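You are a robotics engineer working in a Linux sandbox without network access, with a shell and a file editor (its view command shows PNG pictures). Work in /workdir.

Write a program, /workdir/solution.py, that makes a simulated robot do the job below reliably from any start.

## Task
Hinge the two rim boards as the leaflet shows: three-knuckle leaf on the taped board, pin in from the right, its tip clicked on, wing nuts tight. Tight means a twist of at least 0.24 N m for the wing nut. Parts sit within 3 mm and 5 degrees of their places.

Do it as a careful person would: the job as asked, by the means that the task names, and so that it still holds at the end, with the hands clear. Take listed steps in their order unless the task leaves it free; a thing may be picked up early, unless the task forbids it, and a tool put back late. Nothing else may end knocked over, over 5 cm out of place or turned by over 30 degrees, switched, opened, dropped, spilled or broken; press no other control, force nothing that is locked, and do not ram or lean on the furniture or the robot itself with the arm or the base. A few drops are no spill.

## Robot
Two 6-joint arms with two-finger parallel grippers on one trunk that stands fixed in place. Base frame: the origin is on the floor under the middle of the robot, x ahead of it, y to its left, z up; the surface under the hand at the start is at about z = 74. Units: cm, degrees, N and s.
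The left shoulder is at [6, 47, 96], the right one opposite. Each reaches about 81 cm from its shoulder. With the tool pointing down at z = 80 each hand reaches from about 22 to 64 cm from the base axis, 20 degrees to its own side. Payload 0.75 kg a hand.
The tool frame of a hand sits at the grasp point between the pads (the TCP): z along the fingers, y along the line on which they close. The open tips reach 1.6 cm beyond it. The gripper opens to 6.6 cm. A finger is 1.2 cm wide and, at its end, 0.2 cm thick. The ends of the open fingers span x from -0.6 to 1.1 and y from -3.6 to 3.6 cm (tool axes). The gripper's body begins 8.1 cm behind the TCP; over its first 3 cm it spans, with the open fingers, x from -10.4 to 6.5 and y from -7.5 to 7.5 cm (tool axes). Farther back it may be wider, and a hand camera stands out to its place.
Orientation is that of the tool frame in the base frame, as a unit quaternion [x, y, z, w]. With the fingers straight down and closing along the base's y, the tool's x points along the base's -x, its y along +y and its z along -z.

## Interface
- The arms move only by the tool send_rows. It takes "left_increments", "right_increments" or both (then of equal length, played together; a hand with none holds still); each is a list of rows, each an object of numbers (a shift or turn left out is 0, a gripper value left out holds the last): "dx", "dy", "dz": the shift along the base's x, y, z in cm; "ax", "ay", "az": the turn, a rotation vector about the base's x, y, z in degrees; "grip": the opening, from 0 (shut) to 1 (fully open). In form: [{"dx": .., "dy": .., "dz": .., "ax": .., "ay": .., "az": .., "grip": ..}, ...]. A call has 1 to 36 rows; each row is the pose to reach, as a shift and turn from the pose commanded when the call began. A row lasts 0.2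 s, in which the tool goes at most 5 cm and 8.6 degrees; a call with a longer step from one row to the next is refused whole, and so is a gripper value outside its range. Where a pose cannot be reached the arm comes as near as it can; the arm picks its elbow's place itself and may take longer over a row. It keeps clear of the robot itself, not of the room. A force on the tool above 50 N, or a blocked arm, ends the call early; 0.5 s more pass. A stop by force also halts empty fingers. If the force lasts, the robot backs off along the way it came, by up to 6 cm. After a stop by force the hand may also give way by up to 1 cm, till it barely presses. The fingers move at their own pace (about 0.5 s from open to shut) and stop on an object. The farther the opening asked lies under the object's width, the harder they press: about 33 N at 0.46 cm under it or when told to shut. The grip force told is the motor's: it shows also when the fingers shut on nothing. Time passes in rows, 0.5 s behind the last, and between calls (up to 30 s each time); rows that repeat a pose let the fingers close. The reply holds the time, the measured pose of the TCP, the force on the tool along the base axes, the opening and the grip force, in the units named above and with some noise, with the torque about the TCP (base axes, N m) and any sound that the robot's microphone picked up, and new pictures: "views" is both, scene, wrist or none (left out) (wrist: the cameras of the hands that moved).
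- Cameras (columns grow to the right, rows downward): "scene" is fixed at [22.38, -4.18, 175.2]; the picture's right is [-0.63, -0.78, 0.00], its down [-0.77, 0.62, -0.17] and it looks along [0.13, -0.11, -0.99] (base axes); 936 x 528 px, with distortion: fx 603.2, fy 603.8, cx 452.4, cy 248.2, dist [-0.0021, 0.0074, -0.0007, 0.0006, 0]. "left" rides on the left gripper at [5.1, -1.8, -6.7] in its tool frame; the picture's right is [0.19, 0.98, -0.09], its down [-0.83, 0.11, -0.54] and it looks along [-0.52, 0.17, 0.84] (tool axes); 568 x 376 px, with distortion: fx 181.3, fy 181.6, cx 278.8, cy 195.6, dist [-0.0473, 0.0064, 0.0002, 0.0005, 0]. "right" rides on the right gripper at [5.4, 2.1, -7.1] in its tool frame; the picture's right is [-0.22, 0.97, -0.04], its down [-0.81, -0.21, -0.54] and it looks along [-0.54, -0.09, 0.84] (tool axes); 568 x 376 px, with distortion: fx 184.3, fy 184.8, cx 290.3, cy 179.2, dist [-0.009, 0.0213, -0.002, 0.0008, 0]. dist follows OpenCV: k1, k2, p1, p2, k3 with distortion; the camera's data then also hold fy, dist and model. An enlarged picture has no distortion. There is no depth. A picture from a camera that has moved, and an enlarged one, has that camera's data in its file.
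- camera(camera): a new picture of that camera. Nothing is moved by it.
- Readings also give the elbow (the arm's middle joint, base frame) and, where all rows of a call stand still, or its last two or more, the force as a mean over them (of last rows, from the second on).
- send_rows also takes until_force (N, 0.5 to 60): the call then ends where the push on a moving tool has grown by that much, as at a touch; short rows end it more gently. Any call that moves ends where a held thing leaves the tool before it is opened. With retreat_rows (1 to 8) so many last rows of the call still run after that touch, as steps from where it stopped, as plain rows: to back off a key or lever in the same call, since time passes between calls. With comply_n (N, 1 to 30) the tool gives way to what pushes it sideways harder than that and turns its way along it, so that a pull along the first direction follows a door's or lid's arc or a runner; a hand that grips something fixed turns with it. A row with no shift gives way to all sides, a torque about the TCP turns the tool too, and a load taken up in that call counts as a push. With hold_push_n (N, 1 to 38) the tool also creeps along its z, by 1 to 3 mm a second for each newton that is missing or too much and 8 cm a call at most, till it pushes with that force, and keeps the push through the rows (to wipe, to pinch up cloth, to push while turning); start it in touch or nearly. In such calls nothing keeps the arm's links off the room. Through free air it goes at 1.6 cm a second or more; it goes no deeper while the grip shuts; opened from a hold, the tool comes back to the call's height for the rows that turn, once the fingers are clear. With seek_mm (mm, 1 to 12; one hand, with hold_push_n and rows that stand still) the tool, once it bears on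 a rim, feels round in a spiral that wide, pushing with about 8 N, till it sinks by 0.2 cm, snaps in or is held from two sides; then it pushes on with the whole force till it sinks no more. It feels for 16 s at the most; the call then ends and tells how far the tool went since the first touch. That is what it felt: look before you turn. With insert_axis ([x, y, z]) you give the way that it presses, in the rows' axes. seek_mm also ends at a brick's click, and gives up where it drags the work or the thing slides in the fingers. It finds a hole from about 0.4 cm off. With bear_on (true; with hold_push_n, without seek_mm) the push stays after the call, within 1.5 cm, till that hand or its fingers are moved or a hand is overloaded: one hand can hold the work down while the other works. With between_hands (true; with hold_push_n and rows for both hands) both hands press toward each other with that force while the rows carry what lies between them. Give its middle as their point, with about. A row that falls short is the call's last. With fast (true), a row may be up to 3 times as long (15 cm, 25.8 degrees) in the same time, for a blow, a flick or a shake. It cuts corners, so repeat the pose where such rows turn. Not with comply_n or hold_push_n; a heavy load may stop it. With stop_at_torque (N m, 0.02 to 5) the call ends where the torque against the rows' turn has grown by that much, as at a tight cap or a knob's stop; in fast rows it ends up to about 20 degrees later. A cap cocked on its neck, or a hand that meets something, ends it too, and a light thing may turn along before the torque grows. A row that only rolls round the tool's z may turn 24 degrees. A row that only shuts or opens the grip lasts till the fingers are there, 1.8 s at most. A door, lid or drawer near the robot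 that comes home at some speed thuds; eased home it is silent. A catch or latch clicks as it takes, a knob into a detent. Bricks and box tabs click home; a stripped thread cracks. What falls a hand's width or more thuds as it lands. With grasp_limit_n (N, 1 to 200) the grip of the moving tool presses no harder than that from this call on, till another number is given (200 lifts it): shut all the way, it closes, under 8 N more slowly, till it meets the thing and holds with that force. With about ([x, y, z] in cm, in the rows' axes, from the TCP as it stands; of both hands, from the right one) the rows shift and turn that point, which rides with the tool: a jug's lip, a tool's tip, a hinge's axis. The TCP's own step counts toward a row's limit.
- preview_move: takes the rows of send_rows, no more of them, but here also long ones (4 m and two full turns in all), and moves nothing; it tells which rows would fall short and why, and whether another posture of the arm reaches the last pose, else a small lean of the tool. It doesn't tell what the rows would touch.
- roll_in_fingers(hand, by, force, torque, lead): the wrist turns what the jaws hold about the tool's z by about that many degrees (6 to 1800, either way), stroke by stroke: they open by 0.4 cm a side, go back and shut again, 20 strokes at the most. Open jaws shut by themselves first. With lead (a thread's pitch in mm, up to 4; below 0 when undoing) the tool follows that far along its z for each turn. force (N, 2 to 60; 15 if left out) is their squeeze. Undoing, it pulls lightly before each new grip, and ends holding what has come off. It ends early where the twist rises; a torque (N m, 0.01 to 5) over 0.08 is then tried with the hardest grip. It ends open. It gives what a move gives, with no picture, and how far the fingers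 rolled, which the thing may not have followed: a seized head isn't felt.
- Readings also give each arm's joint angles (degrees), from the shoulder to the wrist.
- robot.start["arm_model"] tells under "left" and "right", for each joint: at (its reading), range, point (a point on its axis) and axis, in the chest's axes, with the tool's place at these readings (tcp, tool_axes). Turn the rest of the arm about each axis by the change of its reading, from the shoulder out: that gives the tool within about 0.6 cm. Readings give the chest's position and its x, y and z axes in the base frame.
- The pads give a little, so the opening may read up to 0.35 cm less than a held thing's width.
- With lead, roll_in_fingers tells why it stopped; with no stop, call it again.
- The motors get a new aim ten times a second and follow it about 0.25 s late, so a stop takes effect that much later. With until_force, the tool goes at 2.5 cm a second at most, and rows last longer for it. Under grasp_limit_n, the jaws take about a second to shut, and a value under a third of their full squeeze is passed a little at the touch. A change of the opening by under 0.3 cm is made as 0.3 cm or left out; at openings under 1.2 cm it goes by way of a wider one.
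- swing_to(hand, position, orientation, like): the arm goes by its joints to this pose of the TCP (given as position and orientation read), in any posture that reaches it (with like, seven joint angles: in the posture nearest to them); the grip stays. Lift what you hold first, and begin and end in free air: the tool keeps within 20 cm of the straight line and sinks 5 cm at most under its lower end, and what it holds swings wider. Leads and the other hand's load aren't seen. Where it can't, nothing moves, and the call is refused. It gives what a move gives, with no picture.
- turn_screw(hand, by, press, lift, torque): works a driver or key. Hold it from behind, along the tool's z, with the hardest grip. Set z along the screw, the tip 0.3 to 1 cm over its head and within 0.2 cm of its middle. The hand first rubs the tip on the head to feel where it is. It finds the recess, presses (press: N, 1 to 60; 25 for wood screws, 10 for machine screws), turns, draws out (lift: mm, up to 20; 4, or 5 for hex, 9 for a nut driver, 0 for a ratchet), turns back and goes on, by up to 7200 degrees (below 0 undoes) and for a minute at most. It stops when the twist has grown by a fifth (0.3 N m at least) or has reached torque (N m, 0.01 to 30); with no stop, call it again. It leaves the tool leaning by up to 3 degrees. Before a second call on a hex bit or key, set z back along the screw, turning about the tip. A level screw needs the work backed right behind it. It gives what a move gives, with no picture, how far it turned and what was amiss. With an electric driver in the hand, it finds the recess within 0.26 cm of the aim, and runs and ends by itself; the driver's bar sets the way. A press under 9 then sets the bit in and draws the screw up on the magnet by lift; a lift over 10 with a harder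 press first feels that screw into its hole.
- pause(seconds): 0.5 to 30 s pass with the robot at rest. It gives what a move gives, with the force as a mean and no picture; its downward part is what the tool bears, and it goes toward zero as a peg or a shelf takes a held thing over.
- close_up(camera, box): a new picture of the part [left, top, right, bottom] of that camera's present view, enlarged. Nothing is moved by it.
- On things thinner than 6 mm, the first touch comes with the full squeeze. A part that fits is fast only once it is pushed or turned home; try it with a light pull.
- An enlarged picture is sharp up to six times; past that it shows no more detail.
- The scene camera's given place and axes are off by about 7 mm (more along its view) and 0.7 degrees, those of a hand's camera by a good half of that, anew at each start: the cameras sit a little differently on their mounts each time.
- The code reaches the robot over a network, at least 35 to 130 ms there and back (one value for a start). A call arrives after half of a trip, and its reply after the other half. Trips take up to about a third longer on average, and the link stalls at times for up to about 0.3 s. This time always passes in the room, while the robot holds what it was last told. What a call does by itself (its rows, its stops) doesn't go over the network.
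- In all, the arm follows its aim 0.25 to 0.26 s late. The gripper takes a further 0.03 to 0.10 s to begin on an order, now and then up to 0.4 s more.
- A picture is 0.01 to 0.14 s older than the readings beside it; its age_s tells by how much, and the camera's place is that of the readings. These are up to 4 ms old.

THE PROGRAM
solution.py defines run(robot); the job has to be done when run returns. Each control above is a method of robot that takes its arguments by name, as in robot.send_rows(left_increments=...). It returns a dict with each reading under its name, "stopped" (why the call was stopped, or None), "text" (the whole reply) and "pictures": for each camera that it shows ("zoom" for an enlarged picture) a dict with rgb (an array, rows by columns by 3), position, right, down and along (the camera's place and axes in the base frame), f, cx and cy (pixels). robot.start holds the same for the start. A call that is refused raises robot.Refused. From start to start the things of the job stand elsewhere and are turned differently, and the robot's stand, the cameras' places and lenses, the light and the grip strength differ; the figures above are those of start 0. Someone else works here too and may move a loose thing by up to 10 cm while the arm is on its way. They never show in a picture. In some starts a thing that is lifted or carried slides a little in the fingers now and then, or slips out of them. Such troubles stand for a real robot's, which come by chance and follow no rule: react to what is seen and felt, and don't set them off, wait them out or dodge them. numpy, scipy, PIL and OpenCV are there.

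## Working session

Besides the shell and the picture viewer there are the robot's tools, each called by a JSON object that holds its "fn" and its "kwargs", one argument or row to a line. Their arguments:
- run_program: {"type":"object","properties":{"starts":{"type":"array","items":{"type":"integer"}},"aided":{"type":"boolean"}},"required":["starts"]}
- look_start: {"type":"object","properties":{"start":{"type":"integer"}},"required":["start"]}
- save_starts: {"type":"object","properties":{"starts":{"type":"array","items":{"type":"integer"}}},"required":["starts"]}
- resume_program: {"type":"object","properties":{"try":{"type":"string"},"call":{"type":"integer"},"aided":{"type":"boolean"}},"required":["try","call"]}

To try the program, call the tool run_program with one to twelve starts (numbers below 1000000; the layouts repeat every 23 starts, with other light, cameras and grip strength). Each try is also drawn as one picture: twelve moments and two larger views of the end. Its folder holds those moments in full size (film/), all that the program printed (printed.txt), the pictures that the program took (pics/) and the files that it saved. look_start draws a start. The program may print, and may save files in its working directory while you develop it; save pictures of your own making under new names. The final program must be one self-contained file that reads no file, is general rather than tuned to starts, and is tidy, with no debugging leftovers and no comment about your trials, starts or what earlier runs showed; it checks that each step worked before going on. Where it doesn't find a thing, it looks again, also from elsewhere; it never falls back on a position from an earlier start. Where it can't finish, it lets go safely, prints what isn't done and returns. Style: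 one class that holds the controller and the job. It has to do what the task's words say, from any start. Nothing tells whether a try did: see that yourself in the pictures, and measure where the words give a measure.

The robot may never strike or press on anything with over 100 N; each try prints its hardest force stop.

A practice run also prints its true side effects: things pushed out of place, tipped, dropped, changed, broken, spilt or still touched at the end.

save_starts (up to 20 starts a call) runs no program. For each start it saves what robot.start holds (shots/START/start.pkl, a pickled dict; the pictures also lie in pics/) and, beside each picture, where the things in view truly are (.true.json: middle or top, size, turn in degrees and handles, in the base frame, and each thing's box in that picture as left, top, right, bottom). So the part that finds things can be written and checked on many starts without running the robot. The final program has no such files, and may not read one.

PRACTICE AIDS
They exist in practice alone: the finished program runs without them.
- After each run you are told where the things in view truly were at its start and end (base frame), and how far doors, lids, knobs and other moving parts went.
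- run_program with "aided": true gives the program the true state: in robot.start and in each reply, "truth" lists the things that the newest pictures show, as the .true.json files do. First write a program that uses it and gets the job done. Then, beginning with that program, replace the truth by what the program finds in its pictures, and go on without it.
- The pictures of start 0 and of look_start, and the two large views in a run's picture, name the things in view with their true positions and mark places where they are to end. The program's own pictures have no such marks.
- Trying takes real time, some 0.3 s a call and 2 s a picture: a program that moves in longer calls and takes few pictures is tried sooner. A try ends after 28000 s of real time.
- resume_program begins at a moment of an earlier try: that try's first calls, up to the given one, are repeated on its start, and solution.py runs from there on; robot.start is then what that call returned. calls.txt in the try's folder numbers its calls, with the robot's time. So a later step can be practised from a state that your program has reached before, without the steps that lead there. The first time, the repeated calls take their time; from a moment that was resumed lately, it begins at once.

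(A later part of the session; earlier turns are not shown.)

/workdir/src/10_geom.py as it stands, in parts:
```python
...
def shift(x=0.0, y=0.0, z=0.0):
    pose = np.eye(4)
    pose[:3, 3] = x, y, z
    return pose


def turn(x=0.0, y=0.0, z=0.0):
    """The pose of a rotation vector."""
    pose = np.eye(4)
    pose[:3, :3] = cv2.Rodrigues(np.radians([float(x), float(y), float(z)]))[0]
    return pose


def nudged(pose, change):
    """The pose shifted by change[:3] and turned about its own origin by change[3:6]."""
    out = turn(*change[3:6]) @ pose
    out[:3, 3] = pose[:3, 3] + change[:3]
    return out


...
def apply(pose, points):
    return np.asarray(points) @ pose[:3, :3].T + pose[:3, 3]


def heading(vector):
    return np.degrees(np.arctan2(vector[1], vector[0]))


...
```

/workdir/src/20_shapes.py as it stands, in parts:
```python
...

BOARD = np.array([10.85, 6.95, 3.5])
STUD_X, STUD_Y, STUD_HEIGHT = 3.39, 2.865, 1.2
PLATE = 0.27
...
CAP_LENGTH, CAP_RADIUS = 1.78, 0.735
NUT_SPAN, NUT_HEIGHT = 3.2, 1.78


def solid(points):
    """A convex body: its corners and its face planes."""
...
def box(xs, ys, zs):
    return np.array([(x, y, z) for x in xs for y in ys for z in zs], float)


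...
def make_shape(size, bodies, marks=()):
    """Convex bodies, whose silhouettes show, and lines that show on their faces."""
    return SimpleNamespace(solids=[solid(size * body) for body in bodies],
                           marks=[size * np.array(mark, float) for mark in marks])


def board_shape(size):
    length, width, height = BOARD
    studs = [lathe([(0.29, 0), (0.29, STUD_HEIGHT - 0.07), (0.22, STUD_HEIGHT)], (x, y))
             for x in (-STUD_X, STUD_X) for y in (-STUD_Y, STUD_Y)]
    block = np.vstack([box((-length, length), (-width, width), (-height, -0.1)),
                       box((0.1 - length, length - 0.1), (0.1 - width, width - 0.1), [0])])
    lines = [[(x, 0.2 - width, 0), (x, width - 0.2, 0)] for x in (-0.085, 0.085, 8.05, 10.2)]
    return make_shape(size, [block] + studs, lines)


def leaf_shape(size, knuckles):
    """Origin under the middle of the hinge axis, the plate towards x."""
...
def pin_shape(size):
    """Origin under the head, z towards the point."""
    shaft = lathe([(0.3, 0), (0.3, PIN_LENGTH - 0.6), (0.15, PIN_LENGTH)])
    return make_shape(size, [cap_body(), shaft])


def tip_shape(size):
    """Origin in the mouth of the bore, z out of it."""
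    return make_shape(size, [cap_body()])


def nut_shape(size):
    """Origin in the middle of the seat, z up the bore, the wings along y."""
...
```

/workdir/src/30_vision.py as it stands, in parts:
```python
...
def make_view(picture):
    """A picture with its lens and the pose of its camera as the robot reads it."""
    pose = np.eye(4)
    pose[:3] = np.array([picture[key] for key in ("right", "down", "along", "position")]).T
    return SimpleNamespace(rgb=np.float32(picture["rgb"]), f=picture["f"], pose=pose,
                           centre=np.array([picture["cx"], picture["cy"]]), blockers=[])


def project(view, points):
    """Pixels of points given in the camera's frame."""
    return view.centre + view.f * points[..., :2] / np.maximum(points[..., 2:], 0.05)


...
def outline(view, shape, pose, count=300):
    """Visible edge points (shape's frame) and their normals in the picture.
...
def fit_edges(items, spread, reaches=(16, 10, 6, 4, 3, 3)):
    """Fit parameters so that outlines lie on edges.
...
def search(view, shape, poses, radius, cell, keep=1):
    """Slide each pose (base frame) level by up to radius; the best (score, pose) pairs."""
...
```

```bash
cd /workdir && cat > src/15_kin.py <<'E'

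# ---------------------------------------------------------------- kinematics
# Joints: waist, shoulder, elbow, forearm roll, wrist pitch, wrist roll.

UPPER_ARM = np.array([6.0, 0.0, 30.0])
FOREARM, HAND = 30.0, 19.98
JOINT_LOW = np.array([-120, -60, 28, -150, 12, -168])
JOINT_HIGH = np.array([120, 64, 150, 150, 118, 168])


def forward(shoulder, q):
    return (shift(*shoulder) @ turn(z=q[0]) @ turn(y=q[1]) @ shift(*UPPER_ARM) @ turn(y=q[2] - 90)
            @ shift(FOREARM) @ turn(x=q[3]) @ turn(y=q[4]) @ turn(x=q[5]) @ shift(HAND)
            @ turn(y=90))


def inverse(shoulder, pose):
    """Joint angles for tool poses, elbow up and wrist bent forward; NaN out of reach."""
    x, y, z = np.moveaxis(pose[..., :3, 3] - HAND * pose[..., :3, 2] - shoulder, -1, 0)
    span, upper = np.sqrt(x * x + y * y + z * z), norm(UPPER_ARM)
    span = np.where((span > 5) & (span < upper + FOREARM), span, np.nan)
    waist, rise = np.arctan2(y, x), np.arcsin(z / span)
    at_shoulder, at_wrist = (np.arccos((a * a + span * span - b * b) / (2 * a * span))
                             for a, b in ((upper, FOREARM), (FOREARM, upper)))
    lean = np.arctan2(UPPER_ARM[2], UPPER_ARM[0]) - rise - at_shoulder
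    droop = at_wrist - rise
    ahead = np.stack([np.cos(droop) * np.cos(waist), np.cos(droop) * np.sin(waist),
                      -np.sin(droop)], axis=-1)
    aside = np.stack([-np.sin(waist), np.cos(waist), 0 * waist], axis=-1)
    m = np.stack([ahead, aside, np.cross(ahead, aside)], axis=-2) @ pose[..., :3, :3]
    return np.degrees(np.stack([
        waist, lean, np.pi / 2 + droop - lean, np.arctan2(m[..., 1, 2], -m[..., 2, 2]),
        np.arccos(np.clip(m[..., 0, 2], -1, 1)), np.arctan2(m[..., 0, 1], -m[..., 0, 0])], axis=-1))


def joint_room(q):
    """How far joint angles stay inside their working ranges; negative outside."""
    return np.nan_to_num(np.minimum(q - JOINT_LOW, JOINT_HIGH - q).min(axis=-1), nan=-90)


def jacobian(shoulder, q):
    """Change of the tool's pose per degree of each joint."""
    pose = forward(shoulder, q)
    return np.array([gap(pose, forward(shoulder, q + 0.01 * e)) for e in np.eye(6)]).T / 0.01


def pointing(point, bearing, tilt, roll=0.0):
    """Tool pose at a point, its fingers tilted from straight down towards a bearing."""
    return shift(*point) @ turn(z=bearing) @ turn(y=180 - tilt) @ turn(z=roll)

E
python3 - <<'E'
import re
s=open('/workdir/src/20_shapes.py').read()
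s=s.replace("[10.85, 6.95, 3.5]","[10.9, 6.95, 3.5]").replace("3.39, 2.865, 1.2","3.38, 2.87, 0.95").replace("(-0.085, 0.085, 8.05, 10.2)","(-0.11, 0.11, 8.075, 10.23)")
s=s.replace("NUT_SPAN, NUT_HEIGHT = 3.2, 1.78\n","NUT_SPAN, NUT_HEIGHT = 3.2, 1.78\nOPEN = 6.6\nFINGER_END = np.array([0.48, 0.0, 1.45])\n")
s+='''
def finger_shape(width):
    """Both fingers at an opening, in the tool's frame."""
    finger = np.vstack([box((0.0, 0.96), (0, 0.17), [FINGER_END[2]]),
                        box((-2.2, 3.4), (0, 2.3), [-5.0])]) + (0, width / 2, 0)
    return make_shape(1, [finger, finger * (1, -1, 1)])

'''
open('/workdir/src/20_shapes.py','w').write(s)
E
cat > src/40_base.py <<'E'

# ---------------------------------------------------------------- the job


class StageHinge:
    """The controller of the two arms and the job they do."""

    def __init__(self, robot):
        self.robot = robot
        self.state = robot.start
        self.lenses = robot.start["pictures"]
        self.scene_pose = make_view(self.lenses["scene"]).pose
        self.arms = [self.make_arm(hand) for hand in HANDS]
        self.left, self.right = self.arms
        self.board = None
        self.resize(1.0)

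    def make_arm(self, hand):
        start = self.robot.start
        arm = SimpleNamespace(name=hand, aim=None, errors=np.zeros(9), load=None, parked=False)
        arm.side = 1 if hand == "left" else -1
        arm.shoulder = np.add(start["chest position"], start["arm_model"][hand]["point"][1])
        arm.told_mount = inv(self.reading(arm)) @ make_view(self.lenses[hand]).pose
        arm.mount = arm.told_mount
        # How far each joint comes to rest from its command after moving up and after moving down.
        arm.lag = np.array([[-0.15, 0.3, -0.25, 0, 0, 0], [0.15, 2.0, 0.7, 0, 0, 0]])
        return arm

    def resize(self, size):
        self.size = size
        self.shapes = {"board": board_shape(size), "leaf3": leaf_shape(size, 3),
                       "leaf2": leaf_shape(size, 2), "pin": pin_shape(size),
                       "tip": tip_shape(size), "nut": nut_shape(size)}

    # ------------------------------------------------------------ where the hands are

    def reading(self, arm):
        pose = shift(*self.state[arm.name + "_position"])
        pose[:3, :3] = Rotation.from_quat(self.state[arm.name + "_orientation"]).as_matrix()
        return pose

    def joints(self, arm):
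        return inverse(arm.shoulder, self.reading(arm))

    def width(self, arm):
        return self.state[arm.name + "_gripper_width"]

    @staticmethod
    def joint_errors(arm, q, errors):
        """True minus read joint angles: fixed offsets, and sag under the links' weight."""
        pose, slope = forward(arm.shoulder, q), np.zeros(6)
        for joint, sag in zip((1, 3, 4), errors[6:]):
            lower = forward(arm.shoulder, q + np.eye(6)[joint])[2, 3] - pose[2, 3]
            slope[joint] = -sag * lower
        return errors[:6] + slope

    def true_pose(self, arm, q):
        return forward(arm.shoulder, q + self.joint_errors(arm, q, arm.errors))

    def tool(self, arm):
        return self.true_pose(arm, self.joints(arm))

    def solve(self, arm, pose):
        """The joint readings at which the tool truly has this pose."""
        q = inverse(arm.shoulder, pose)
        if np.isnan(q).any():
            raise RuntimeError(f"the {arm.name} hand does not reach that far")
        return q - self.joint_errors(arm, q - arm.errors[:6], arm.errors)

    # ------------------------------------------------------------ motion

    def take_aim(self, arm):
        """Make the commanded pose known again, by commanding the arm to stay where it is."""
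        if arm.aim is None:
            aim = self.joints(arm) - arm.lag.mean(axis=0)
            pose = forward(arm.shoulder, aim)
            self.state = self.robot.swing_to(
                hand=arm.name, position=pose[:3, 3].tolist(),
                orientation=Rotation.from_matrix(pose[:3, :3]).as_quat().tolist())
            arm.aim = aim

    def play(self, moves, grip=None, **options):
        """Play (arm, joint commands) pairs together, a row for each command; False if cut short."""
        for first in range(0, len(moves[0][1]), 36):
            rows = {}
            for arm, path in moves:
                start = forward(arm.shoulder, arm.aim)
                changes = [gap(start, forward(arm.shoulder, q)) for q in path[first:first + 36]]
                extra = {} if grip is None else {"grip": float(np.clip(grip / OPEN, 0, 1))}
                rows[arm.name + "_increments"] = [
                    dict(zip(("dx", "dy", "dz", "ax", "ay", "az"), change.tolist()), **extra)
                    for change in changes]
            self.state = self.robot.send_rows(**rows, **options)
            whole = not self.state["stopped"] and "out of reach" not in self.state["text"]
            for arm, path in moves:
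                arm.aim = path[first:first + 36][-1] if whole else None
                arm.parked = False
            if not whole:
                return False
        return True

    def commands(self, arm, route, pace):
        """Commands that take the joints along a route, each joint led by its lag."""
        self.take_aim(arm)
        q, aim, path = self.joints(arm), arm.aim, []
        lag = np.clip(q - aim, arm.lag[0] - 0.3, arm.lag[1] + 0.3)
        anchor, sense = q, np.zeros(6)
        for goal in route:
            going = np.abs(goal - anchor) > 0.06
            sense = np.where(going, np.sign(goal - anchor), sense)
            anchor = np.where(going, goal, anchor)
            led = np.where(sense == 0, lag, np.where(sense > 0, *arm.lag))
            led[3:] = lag[3:]
            if np.abs(led - lag).max() > 0.4:
                path += self.steps(arm, aim, q - led, 1.0)
                aim = q - led
            path += self.steps(arm, aim, goal - led, pace)
            q, aim, lag = goal, goal - led, led
        return path, sense

    @staticmethod
    def steps(arm, start, end, pace):
        """Evenly spaced joint commands, each within pace times the longest row."""
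        rates = [jacobian(arm.shoulder, start + t * (end - start)) @ (end - start)
                 for t in (0, 0.5, 1)]
        rows = max(max(norm(rate[:3]) / 4.5, norm(rate[3:]) / 7.8) for rate in rates)
        return list(np.linspace(start, end, int(rows / pace) + 2)[1:])

    def follow(self, arm, route, pace=1.0, free=True, **options):
        """Move through joint readings; in free air, learn the lags from where the arm stops."""
        before = self.joints(arm)
        path, sense = self.commands(arm, route, pace)
        if not self.play([(arm, path + path[-1:] * 2)], **options):
            return False
        after = self.joints(arm)
        for joint in range(3):
            if free and sense[joint]:
                edge, lag = int(sense[joint] < 0), after[joint] - arm.aim[joint]
                if (after - before)[joint] * sense[joint] < 0.03:
                    lag -= sense[joint] * min(0.3, 0.5 * abs(route[-1][joint] - after[joint]))
                arm.lag[edge, joint] += 0.7 * (lag - arm.lag[edge, joint])
                arm.lag[:, joint].sort()
        return True

    def glide(self, arm, goal, pace=0.4, **options):
        """Move the tool along a straight line."""
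        start = self.tool(arm)
        change = gap(start, goal)
        count = int(max(norm(change[:3]) / 4.4, norm(change[3:]) / 7.6) / pace) + 1
        route = [self.solve(arm, nudged(start, change * (i + 1) / count)) for i in range(count)]
        return self.follow(arm, route, pace, **options)

    def settle(self, arm, goal, within=(0.06, 0.06, 0.06), tries=8, point=FINGER_END):
        """Correct the tool's pose until a point of it is within so much along each axis."""
        for _ in range(tries):
            miss = apply(goal, point) - apply(self.tool(arm), point)
            if norm(miss / within) < 1:
                return True
            self.glide(arm, goal)
        return False

    def grip(self, arm, width, **options):
        self.take_aim(arm)
        self.play([(arm, [arm.aim] * 3)], grip=width, **options)
        return self.width(arm)

    def travel(self, arm, goal, floor, **options):
        """Go by the joints to a pose, keeping the fingertips above floor on the way."""
        start, end = self.joints(arm), self.solve(arm, goal)
        route = np.linspace(start, end, int(np.abs(end - start).max() / 12) + 2)[1:]
        for q in route[:-1]:
            while apply(self.true_pose(arm, q), FINGER_END)[2] < floor:
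                q[1] -= 0.25
        return self.follow(arm, route, **options)

    def park(self, arm, bearing=0.0):
        if not arm.parked or bearing:
            spot = apply(shift(*arm.shoulder) @ turn(z=-arm.side * bearing), (21, 0, 6))
            self.travel(arm, pointing(spot, -arm.side * bearing, 0), self.tool(arm)[2, 3] - 2)
            arm.parked = not bearing

    # ------------------------------------------------------------ pictures

    def photo(self, arm, target, radius):
        """An enlarged picture round a point, by an arm's camera or (None) the scene camera."""
        name = arm.name if arm else "scene"
        lens = self.lenses[name]
        x, y, z = apply(inv(self.tool(arm) @ arm.mount if arm else self.scene_pose), target)
        size, z = np.array(lens["rgb"].shape[1::-1]), max(z, 1.0)
        bend = 1 + lens.get("dist", [0])[0] * min(1.5, (x * x + y * y) / (z * z))
        half = size * np.clip(radius * lens["f"] / z / size[1], 1 / 12, 0.45)
        middle = np.array([lens["cx"], lens["cy"]]) + lens["f"] * bend * np.array([x, y]) / z
        middle = np.clip(middle, half, size - half - 1)
        reply = self.robot.close_up(camera=name, box=np.r_[middle - half, middle + half].tolist())
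        view = make_view(reply["pictures"]["zoom"])
        view.pose = self.tool(arm) @ arm.mount if arm else self.scene_pose
        for other in self.arms:
            view.blockers.append((finger_shape(self.width(other)),
                                  inv(view.pose) @ self.tool(other), 0.08))
        return view

    @staticmethod
    def refit(views, shape, pose, spread, reaches=(16, 10, 6, 4, 3, 3), count=300):
        """A shape's pose fitted to pictures: the pose, its covariance and its support."""
        items = [(view, shape, lambda x, back=inv(view.pose): back @ nudged(pose, x), count)
                 for view in views]
        change, covariance, support = fit_edges(items, spread, reaches)
        return nudged(pose, change), covariance, support.max()

    # ------------------------------------------------------------ calibration

    def spot_board(self, arm):
        """Look for the blue tape, and for the outline of the boards round it."""
        top = 77.5
        view = self.photo(arm, (50, 0, top), 45)
        red, green, blue = np.moveaxis(cv2.GaussianBlur(view.rgb, (0, 0), 1), 2, 0)
        mask = np.uint8((blue > 1.1 * red + 4) & (green > 0.95 * red))
        _, _, stats, centres = cv2.connectedComponentsWithStats(mask)
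        for index in 1 + np.argsort(-stats[1:, cv2.CC_STAT_AREA])[:3]:
            ray = view.pose[:3, :3] @ np.r_[(centres[index] - view.centre) / view.f, 1]
            tape = view.pose[:3, 3] + ray * (top - view.pose[2, 3]) / ray[2]
            if stats[index, cv2.CC_STAT_AREA] < 25 or norm(tape[:2]) > 90:
                continue
            near = self.photo(arm, tape - (8, 0, 0), 16)
            poses = [shift(*tape) @ shift(-8) @ turn(z=yaw) for yaw in range(-60, 61, 3)]
            _, pose, size = max(((*hit, size) for size in np.arange(0.9, 1.15, 0.03)
                                 for hit in search(near, board_shape(size), poses, 9, 0.3)),
                                key=lambda hit: hit[0], default=(0, poses[0], 1))
            change, _, support = fit_edges(
                [(near, board_shape(size), lambda x: inv(near.pose) @ nudged(pose, x)
                  @ np.diag([1 + x[6]] * 3 + [1]), 500)], [1, 1, 0.2, 2, 2, 3, 0.02])
            if support[0] > 0.55:
                pose = nudged(pose, change)
                self.board = shift(*pose[:3, 3]) @ turn(z=heading(pose[:, 0]))
                self.resize(size * (1 + change[6]))
                return True
        return False

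    def find_board(self):
        for bearing in (0, 55, -35):
            for arm in self.arms:
                self.park(arm, bearing)
            if self.spot_board(None):
                return
        for arm in self.arms:
            self.travel(arm, pointing((38, arm.side * 12, 108), 0, 10), 98)
            if self.spot_board(arm):
                return
            self.park(arm)
        raise RuntimeError("the boards were not found")

    def sight_board(self, arm, rough):
        """The boards' pose as this arm's camera sees it now, with covariance and support."""
        shape = self.shapes["board"]
        view = self.photo(arm, self.board[:3, 3], 14)
        guesses = [self.board]
        if rough:
            poses = [self.board @ turn(z=yaw) for yaw in (0, -3, 3, -6, 6, -9, 9)]
            guesses += [pose for lift in (0, -1.5, 1.5) for _, pose
                        in search(view, shape, shift(z=lift) @ poses, 5, 0.35, keep=2)]
        fits = [self.refit([view], shape, guess, [1, 1, 1, 3, 3, 3], reaches, 600)
                for guess in guesses
                for reaches in ((40, 25, 16, 10, 6, 4, 3, 3), (14, 10, 6, 4, 3, 3))]
        return view, *max(fits, key=lambda fit: fit[2])

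    def calibrate(self):
        """Find the joints' errors, the cameras' places and the kit's size from board views."""
        sights, guess = [], (self.board, self.size)
        for arm in self.arms:
            self.park(self.right if arm is self.left else self.left)
            views = []
            for back, side, height, swing, tilt, roll in (
                    (14, 0, 17, 0, 8, 0), (10, 0, 12, 0, 15, 0), (4, 0, 12, 20, 32, 30),
                    (2, 0, 12, 0, 30, 100), (0, 0, 9, 0, 35, 160), (0, 0, 9, 25, 38, 180),
                    (20, 12, 12, -35, 5, 0), (20, -12, 12, 35, 5, 0), (4, 0, 12, -20, 32, -30),
                    (2, 0, 12, 0, 30, -100), (0, 0, 9, -25, 38, 180), (2, 0, 18, 0, 35, -160)):
                bearing = heading(self.board[:3, 3] - arm.shoulder)
                spot = self.board[:3, 3] + apply(turn(z=bearing), (-back, side, height))
                pose = pointing(spot, bearing + swing, tilt, roll)
                while norm(apply(pose, (0, 0, -HAND)) - arm.shoulder) > 58:
                    pose = shift(*apply(turn(z=bearing), (-1, 0, 0))) @ pose
                if joint_room(self.solve(arm, pose)) < 0:
                    continue
                self.travel(arm, pose, self.board[2, 3] + 7)
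                view, seen, covariance, support = self.sight_board(arm, len(views) < 4)
                if support > 0.6:
                    views.append(view)
                    covariance = 4 * covariance + np.diag([0.03] * 3 + [0.12] * 3) ** 2
                    sights.append((arm, self.joints(arm), inv(view.pose) @ seen, self.size,
                                   inv(np.linalg.cholesky(covariance))))
                    self.adjust(sights, *guess)
            if len(views) < 5:
                raise RuntimeError(f"the {arm.name} camera does not see the boards")
            self.measure_fingers(arm)
        self.sights = sights

    def measure_fingers(self, arm):
        for width in (1.5, 4, OPEN):
            self.grip(arm, width)
            self.photo(arm, apply(self.tool(arm), (0.5, 0, 0.5)), 1.2 + width / 3)

    def adjust(self, sights, board, size):
        """Fit the arms' errors and the boards' pose and size to all sights so far."""
        spread = np.r_[[0.7, 0.7, 0.7, 3, 3, 3, 0.3, 1, 1] * 2, [0.4] * 12, 2, 2, 1, 3, 0.02]

        def misfit(x):
            values = x * spread
            for index, arm in enumerate(self.arms):
                arm.errors = values[9 * index:][:9]
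                arm.mount = nudged(arm.told_mount, values[18 + 6 * index:])
            self.board = nudged(board, np.r_[values[30:33], 0, 0, values[33]])
            self.size = size + values[34]
            rows = [x]
            for arm, q, seen, assumed, weight in sights:
                seen = shift(*seen[:3, 3] * (self.size / assumed - 1)) @ seen
                row = weight @ gap(self.board, self.true_pose(arm, q) @ arm.mount @ seen)
                rows.append(row / (1 + row @ row / 25) ** 0.25)
            return np.concatenate(rows)

        misfit(least_squares(misfit, np.zeros(len(spread)), method="lm", ftol=1e-4).x)
        self.resize(self.size)

E
cat > dev/wrap.py <<'E'


# ======== development wrapper
import pickle, sys, time, os, traceback, copy
np.set_printoptions(precision=2,suppress=True,linewidth=200)
class Rec:
    def __init__(s,robot,n=0):
        s._r=robot; s.start=robot.start; s.Refused=robot.Refused; s.n=n; s.calls=[]
    def __getattr__(s,name):
        def f(**kw):
            try: o=getattr(s._r,name)(**kw)
            except s.Refused as e: print('  REFUSED',name,e); raise
            s.n+=1; s.calls.append((s.n,name,kw,{k:v for k,v in o.items() if k!='pictures'}))
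            if o.get('truth'): s.truth=o['truth']
            ex=[l for l in o['text'].split('\n') if not l.startswith(('left_','right_','chest','t:','left joints','right joints','taken')) and 'times; it has' not in l and 'mean' not in l]
            if ex: print(f'  #{s.n}',ex)
            return o
        return f
def log(*a): print(f'#{JOB.robot.n}',*[round(float(x),3) if isinstance(x,(float,np.floating)) else x for x in a])
_photo=StageHinge.photo
def photo(self,arm,target,radius):
    v=_photo(self,arm,target,radius); v.n=self.robot.n; v.cam=arm.name if arm else 'scene'
    os.makedirs('v',exist_ok=True)
    pickle.dump(dict(vars(v),rgb=cv2.imencode('.jpg',v.rgb.astype('u1'),[1,97,cv2.IMWRITE_JPEG_SAMPLING_FACTOR,cv2.IMWRITE_JPEG_SAMPLING_FACTOR_444])[1],tools=[self.tool(a) for a in self.arms],widths=[self.width(a) for a in self.arms],board=self.board,size=self.size),open(f'v/{v.n:04d}.pkl','wb'))
    return v
StageHinge.photo=photo
def show(view,items,tag=''):
    im=np.clip(view.rgb[:,:,::-1]*1.25,0,255).astype('u1').copy()
    for sh,T in items:
        T=inv(view.pose)@T; p,_=outline(view,sh,T,500)
        for u in project(view,apply(T,p)): im[int(round(u[1])),int(round(u[0]))]=(0,255,0)
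    os.makedirs('o',exist_ok=True); cv2.imwrite(f'o/{view.n:04d}_{tag}.jpg',im)
def checkpoint(tag):
    d={k:v for k,v in vars(JOB).items() if k!='robot'}
    pickle.dump((JOB.robot.n,d),open(f'ck_{tag}.pkl','wb')); log('CHECKPOINT',tag,'t',JOB.state['t'],'real',round(time.time()-T0))
def begin(robot,resume=None):
    global JOB,T0
    T0=time.time(); sys.stdout=open('out.txt','w',buffering=1)
    if resume:
        n,d=pickle.load(open('/workdir/runs/'+resume,'rb')); JOB=StageHinge.__new__(StageHinge); vars(JOB).update(d); JOB.robot=Rec(robot,n); JOB.resize(JOB.size)
    else: JOB=StageHinge(Rec(robot))
    return JOB
E
cat > mk.sh <<'E'
#!/bin/bash
# development build: sources + wrapper + experiment read from stdin
cd /workdir; cat src/*.py dev/wrap.py - > solution.py; python3 -m py_compile solution.py
E
chmod +x mk.sh; ./mk.sh <<'E'
def run(robot):
    j=begin(robot)
    j.find_board(); log(j.board[:3,3],heading(j.board[:,0]),j.size)
    j.calibrate(); log(j.board[:3,3],heading(j.board[:,0]),j.size,len(j.sights))
    for a in j.arms: log(a.errors,gap(a.told_mount,a.mount),a.lag[:,:3].ravel())
    E=np.array([gap(j.board,j.true_pose(a,q)@a.mount@shift(*seen[:3,3]*(j.size/s-1))@seen) for a,q,seen,s,w in j.sights]); log('rms',E.std(0),'max',np.abs(E).max(0))
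    log('table',[t['foot_top_z'][0] for t in j.robot.truth if 'rest' in t['name']],[t['size'] for t in j.robot.truth if 'ball' in t['name'] or 'leaf' in t['name']][:1])
    checkpoint('cal')
    a=j.right; rng=np.random.default_rng(0)
    for k in range(3):
        g=pointing(j.board[:3,3]+rng.uniform(-3,0,3)+[0,0,9],heading(j.board[:3,3]-a.shoulder),30,rng.uniform(-160,160))
        j.travel(a,shift(z=3)@g,84); r=[]
        for i in range(7):
            j.glide(a,g); r.append(np.round(100*(apply(j.tool(a),FINGER_END)-apply(g,FINGER_END))).astype(int))
        log(*r)
E
```

```text
(no output)
```

{"fn": "run_program", "kwargs": {
  "starts": [0,3,11,2],
  "aided": true
}}

```text
start 0: the program ran to its end; ended at 197 s after 93 calls; force stops 0; side effects: none; picture: runs/011_start0/film.png
truly, at the start (base frame, cm): three-knuckle stage hinge leaf middle [39.2, 6.2, 76.5], turned 98.0 degrees; two-knuckle stage hinge leaf middle [49.8, 1.9, 76.5], turned 103.0 degrees; ball-head pin middle [32.1, -16.1, 75.4], turned -29.0 degrees; pin tip middle [38.1, -4.3, 74.7], turned 93.0 degrees; wing nut middle [38.1, -30.6, 74.6], turned 141.0 degrees; wing nut middle [27.6, -30.3, 74.6], turned 11.0 degrees; wing nut middle [46.8, -37.0, 74.6], turned -66.0 degrees; wing nut middle [51.3, -44.2, 74.6], turned -33.0 degrees; pin rest middle [32.0, -16.3, 74.9], turned -119.0 degrees; leaf rest middle [45.0, 3.4, 74.9], turned -110.0 degrees; cross screwdriver middle [47.0, 15.8, 75.4], turned -44.0 degrees; cross-head screw middle [54.7, 22.8, 75.9], turned -79.0 degrees; wedge middle [44.0, 30.8, 74.8], turned -55.0 degrees; cross-head screw middle [58.0, 23.4, 75.9], turned -79.0 degrees; screw block middle [59.7, 23.7, 74.9], turned -79.0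 degrees
truly, at the end (base frame, cm): three-knuckle stage hinge leaf middle [39.2, 6.2, 76.5], turned 98.0 degrees; two-knuckle stage hinge leaf middle [49.8, 1.9, 76.5], turned 103.0 degrees; ball-head pin middle [32.1, -16.1, 75.4], turned -29.0 degrees; pin tip middle [38.1, -4.3, 74.7], turned 93.0 degrees; wing nut middle [38.1, -30.6, 74.6], turned 141.0 degrees; wing nut middle [27.6, -30.3, 74.6], turned 11.0 degrees; wing nut middle [46.8, -37.0, 74.6], turned -66.0 degrees; wing nut middle [51.3, -44.2, 74.6], turned -33.0 degrees; pin rest middle [32.0, -16.3, 74.9], turned -119.0 degrees; leaf rest middle [45.0, 3.4, 74.9], turned -110.0 degrees; leaflet middle [71.3, -15.5, 86.7], turned -93.0 degrees; eye hook middle [45.6, 45.9, 76.1], turned -51.0 degrees; cross screwdriver middle [47.0, 15.8, 75.4], turned -44.0 degrees; wedge middle [44.0, 30.8, 74.8], turned -55.0 degrees; cross-head screw middle [54.7, 22.8, 75.9], turned -79.0 degrees; cross-head screw middle [58.0, 23.4, 75.9], turned -79.0 degrees

start 3: the program ran to its end; ended at 214 s after 100 calls; force stops 0; side effects: none; picture: runs/011_start3/film.png
truly, at the start (base frame, cm): three-knuckle stage hinge leaf middle [36.3, 24.9, 76.8], turned -56.0 degrees; two-knuckle stage hinge leaf middle [46.2, 27.0, 76.8], turned 76.0 degrees; ball-head pin middle [40.4, -15.1, 75.8], turned 1.0 degrees; pin tip middle [35.9, 5.9, 75.1], turned 147.0 degrees; wing nut middle [50.2, -16.9, 75.0], turned -45.0 degrees; wing nut middle [32.1, -9.4, 75.2], turned -50.0 degrees; wing nut middle [59.3, -9.6, 75.0], turned 49.0 degrees; wing nut middle [64.7, -19.3, 75.0], turned 33.0 degrees; pin rest middle [40.4, -15.4, 75.3], turned -89.0 degrees; leaf rest middle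 [41.4, 25.7, 75.2], turned -84.0 degrees; cross screwdriver middle [39.8, 34.1, 75.8], turned 10.0 degrees; screw block middle [40.5, 44.2, 75.3], turned -81.0 degrees
truly, at the end (base frame, cm): three-knuckle stage hinge leaf middle [36.3, 24.9, 76.8], turned -56.0 degrees; two-knuckle stage hinge leaf middle [46.2, 27.0, 76.8], turned 76.0 degrees; ball-head pin middle [40.4, -15.1, 75.8], turned 1.0 degrees; pin tip middle [35.9, 5.9, 75.1], turned 147.0 degrees; wing nut middle [50.2, -16.9, 75.0], turned -45.0 degrees; wing nut middle [32.1, -9.4, 75.2], turned -50.0 degrees; wing nut middle [59.3, -9.6, 75.0], turned 49.0 degrees; wing nut middle [64.7, -19.3, 75.0], turned 33.0 degrees; pin rest middle [40.4, -15.4, 75.3], turned -89.0 degrees; leaflet middle [72.6, 8.8, 88.3], turned -79.0 degrees; leaf rest middle [41.4, 25.7, 75.2], turned -84.0 degrees; cross-head screw middle [35.5, 43.4, 76.2], turned -81.0 degrees; wedge middle [30.2, 54.5, 75.2], turned 25.0 degrees; cross-head screw middle [38.8, 43.9, 76.2], turned -81.0 degrees; cross-head screw middle [42.1, 44.4, 76.2], turned -81.0 degrees; screw block middle [40.5, 44.2, 75.3], turned -81.0 degrees

start 11: the program ran to its end; ended at 198 s after 93 calls; force stops 0; side effects: none; picture: runs/011_start11/film.png
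truly, at the start (base frame, cm): three-knuckle stage hinge leaf middle [42.8, 12.8, 76.5], turned 101.0 degrees; two-knuckle stage hinge leaf middle [52.8, 20.3, 76.5], turned -63.0 degrees; ball-head pin middle [32.2, -12.2, 75.5], turned -176.0 degrees; pin tip middle [33.6, 4.6, 74.9], turned -140.0 degrees; wing nut middle [39.1, -9.4, 74.6], turned 30.0 degrees; wing nut middle [47.7, -19.7, 74.6], turned -180.0 degrees; wing nut middle [54.3, -13.9, 74.6], turned 160.0 degrees; wing nut middle [43.4, -17.1, 74.6], turned -89.0 degrees; pin rest middle [32.3, -12.4, 74.9], turned -86.0 degrees; leaf rest middle [48.0, 16.4, 74.8], turned -55.0 degrees; cross screwdriver middle [48.0, 30.3, 75.5], turned -6.0 degrees
truly, at the end (base frame, cm): three-knuckle stage hinge leaf middle [42.8, 12.8, 76.5], turned 101.0 degrees; two-knuckle stage hinge leaf middle [52.8, 20.3, 76.5], turned -63.0 degrees; ball-head pin middle [32.2, -12.2, 75.5], turned -176.0 degrees; pin tip middle [33.6, 4.6, 74.9], turned -140.0 degrees; wing nut middle [39.1, -9.4, 74.6], turned 30.0 degrees; wing nut middle [47.7, -19.7, 74.6], turned -180.0 degrees; wing nut middle [54.3, -13.9, 74.6], turned 160.0 degrees; wing nut middle [43.4, -17.1, 74.6], turned -89.0 degrees; leaf rest middle [48.0, 16.4, 74.8], turned -55.0 degrees; pin rest middle [32.3, -12.4, 74.9], turned -86.0 degrees; leaflet middle [78.7, 1.8, 88.2], turned -98.0 degrees; wedge middle [43.5, 44.5, 74.8], turned -29.0 degrees; cross screwdriver middle [48.0, 30.3, 75.5], turned -6.0 degrees; eye hook middle [39.3, 67.2, 76.2], turned -79.0 degrees; cross-head screw middle [53.1, 39.0, 76.0], turned -84.0 degrees; cross-head screw middle [56.8, 39.4, 76.0], turned -84.0 degrees

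start 2: the program ran to its end; ended at 204 s after 93 calls; force stops 0; side effects: none; picture: runs/011_start2/film.png
truly, at the start (base frame, cm): three-knuckle stage hinge leaf middle [36.2, 27.8, 77.1], turned -88.0 degrees; two-knuckle stage hinge leaf middle [48.0, 29.9, 77.1], turned 164.0 degrees; ball-head pin middle [29.4, -0.1, 76.1], turned -21.0 degrees; pin tip middle [26.1, 17.3, 75.3], turned -171.0 degrees; wing nut middle [37.9, -1.4, 75.1], turned -22.0 degrees; wing nut middle [35.2, -9.8, 75.1], turned 27.0 degrees; wing nut middle [55.5, 1.5, 75.1], turned -161.0 degrees; wing nut middle [50.6, -6.1, 75.1], turned 97.0 degrees; pin rest middle [29.3, -0.3, 75.5], turned -111.0 degrees; leaf rest middle [41.6, 29.2, 75.4], turned -80.0 degrees; cross screwdriver middle [31.7, 43.7, 76.0], turned -19.0 degrees; cross-head screw middle [38.7, 50.2, 76.5], turned -63.0 degrees; cross-head screw middle [41.9, 51.9, 76.5], turned -63.0 degrees; cross-head screw middle [45.2, 53.6, 76.5], turned -63.0 degrees; screw block middle [43.6, 52.7, 75.5], turned -63.0 degrees; cross-head screw middle [48.4, 55.2, 76.5], turned -63.0 degrees
truly, at the end (base frame, cm): three-knuckle stage hinge leaf middle [36.2, 27.8, 77.1], turned -88.0 degrees; two-knuckle stage hinge leaf middle [48.0, 29.9, 77.1], turned 164.0 degrees; ball-head pin middle [29.4, -0.1, 76.1], turned -21.0 degrees; pin tip middle [26.1, 17.3, 75.3], turned -171.0 degrees; wing nut middle [37.9, -1.4, 75.1], turned -22.0 degrees; wing nut middle [35.2, -9.8, 75.1], turned 27.0 degrees; wing nut middle [55.5, 1.5, 75.1], turned -161.0 degrees; wing nut middle [50.6, -6.1, 75.1], turned 97.0 degrees; pin rest middle [29.3, -0.3, 75.5], turned -111.0 degrees; leaf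 rest middle [41.6, 29.2, 75.4], turned -80.0 degrees; cross screwdriver middle [31.7, 43.7, 76.0], turned -19.0 degrees; cross-head screw middle [38.7, 50.2, 76.5], turned -63.0 degrees; leaflet middle [72.1, 11.1, 87.9], turned -89.0 degrees; cross-head screw middle [41.9, 51.9, 76.5], turned -63.0 degrees; cross-head screw middle [45.2, 53.6, 76.5], turned -63.0 degrees; screw block middle [43.6, 52.7, 75.5], turned -63.0 degrees
```

```bash
cd /workdir && cat > last.sh <<'E'
#!/bin/bash
# directories of the latest run
cd /workdir; n=$(ls runs | sed 's/_.*//' | sort -n | tail -1); ls -d runs/${n}_*
E
chmod +x last.sh; for R in $(./last.sh); do echo $R; sed -E 's/ +/ /g' $R/out.txt; done; df -h . | tail -1
```

```text
runs/011_start0
#6 [ 46.75 -16.87 77.51] -12.838 0.996
#67 [ 46.96 -15.73 77.83] -11.924 0.99 24
#67 [ 1.39 -0.6 0.82 -2.59 1.94 0.38 -0.02 -0.21 -0.24] [ 0.32 -0.65 -0.87 0.11 -0.07 0.06] [-0.04 0.68 -0.11 0.09 1.67 0.43]
#67 [-0.06 -0.3 0.62 2.3 -1.8 0.6 0.08 -0.15 -0.23] [-0.05 -0.62 0.61 -0.06 0.13 0.07] [-0.04 0.16 -0.06 0.18 2.09 0.8 ]
#67 rms [0.23 0.47 0.29 0.29 0.57 0.25] max [1.11 2.31 1.44 0.9 2.76 1.08]
#67 table [73.9, 73.9] [[8.8, 5.5, 1.5]]
#67 CHECKPOINT cal t 147.7 real 141
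#75 [ 10 -16 -7] [ 1 7 -7] [-1 8 -8] [13 -1 12] [ 3 -6 6] [ 2 -9 -1] [2 1 1]
#84 [-4 8 -7] [ 1 0 -3] [ 1 -3 5] [-3 -5 -3] [-1 -7 -8] [ 0 -7 -2] [ 1 -6 1]
#93 [-22 -7 1] [-15 -6 -17] [ 3 -11 -7] [ 8 -7 -6] [0 5 0] [-5 0 -2] [-8 8 0]
runs/011_start11
#6 [53.18 -0.6 77.5 ] -4.095 1.049
#67 [52.3 -1.1 77.93] -4.388 1.062 24
#67 [ 0.24 -0.5 0.67 -2.12 -0.64 -2.49 0.22 -0.55 -0.34] [-0.04 -0.21 -0.11 -0.18 -0.34 -0.02] [-0.04 0.45 0.02 0.09 1.52 0.68]
#67 [-2.03 -0.39 0.6 4.57 1.87 -2.82 0.06 -0.54 -0.48] [-0.4 -0.15 0.25 -0.04 0.32 -0.05] [-0.19 0.45 0.58 0.18 2.45 0.63]
#67 rms [0.03 0.04 0.03 0.18 0.09 0.12] max [0.08 0.18 0.08 0.43 0.3 0.31]
#67 table [73.9, 73.9] [[9.4, 5.9, 1.6]]
#67 CHECKPOINT cal t 147.9 real 135
#75 [10 -1 6] [ 3 -9 -12] [ 2 -15 -20] [ -5 -14 -24] [-11 5 -6] [2 4 3] [-1 3 1]
#84 [ -3 -9 -10] [ 0 -11 -10] [3 6 9] [-7 1 -5] [-8 1 -5] [ 3 -1 -7] [18 11 24]
#93 [ 6 -21 -2] [ 4 -19 -15] [14 -6 2] [12 0 1] [ 0 -13 -2] [ -2 -9 -16] [-3 6 -9]
runs/011_start2
#6 [44.57 12.6 77.51] 6.247 1.091
#67 [43.52 11.65 78.21] 5.712 1.074 24
#67 [ 0.46 0.11 -0.08 -1.48 0.09 -0.71 0.09 0.18 0.4 ] [-0.4 -0.61 -0.42 -0.42 -0.01 0.05] [-0.02 0.09 0.03 0.17 1.27 0.77]
#67 [-0.29 -0.17 0.52 0.8 -0.65 -1.56 0.04 -0.01 -0.09] [ 0.63 -0.21 -0.41 -0.47 0.55 0.01] [-0.04 0.47 0.26 0.14 2.43 1.56]
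#67 rms [0.02 0.04 0.03 0.23 0.12 0.09] max [0.05 0.1 0.09 0.43 0.24 0.2 ]
#67 table [74.5, 74.5] [[9.5, 6.0, 1.6]]
#67 CHECKPOINT cal t 153.1 real 145
#75 [28 5 51] [-16 -5 -29] [-15 -5 2] [-11 0 6] [-4 2 4] [10 3 8] [ -1 -3 -11]
#84 [ -5 -18 -62] [ -7 -17 -66] [ -5 3 -30] [ -2 -12 -4] [13 -5 17] [ 9 25 93] [-21 -25 -91]
#93 [-1 15 75] [ 5 -13 -10] [13 13 36] [ 4 9 22] [-8 3 8] [-16 -9 -32] [-5 2 -9]
runs/011_start3
#12 [50.99 4.35 77.51] 9.583 0.973
#74 [48.93 3.32 77.9 ] 9.776 0.968 24
#74 [ 1.37 -0.06 0.03 -4.29 0.07 1.07 0.12 -0.33 -0.54] [-0.13 -0.08 0.06 -0.58 0.34 0.03] [-0.35 0.38 -0.19 0.25 1.47 0.87]
#74 [ 1.78 0.39 0.22 -5.99 -0.84 2.1 0.11 0.09 0.03] [-0.38 -0.04 0.32 -0.04 -0.15 0.03] [-0.23 0.21 -0.19 0.36 2.78 1.22]
#74 rms [0.03 0.03 0.03 0.28 0.2 0.13] max [0.09 0.06 0.07 0.75 0.53 0.26]
#74 table [74.4, 74.4] [[8.5, 5.4, 1.4]]
#74 CHECKPOINT cal t 164.8 real 163
#82 [-26 -16 -5] [15 22 55] [-30 -33 -61] [-5 13 5] [ -6 -1 -14] [-1 -4 8] [16 -1 7]
#91 [ 2 -22 7] [ -6 -11 -23] [ 4 1 -14] [ -2 4 -32] [-13 12 0] [-3 -6 -2] [ 7 3 14]
#100 [-37 15 -9] [-17 -9 -41] [-5 -6 4] [11 -3 10] [ 0 10 -1] [5 4 6] [8 0 6]
/dev/vda        252G  2.0G   80G   3% /
```

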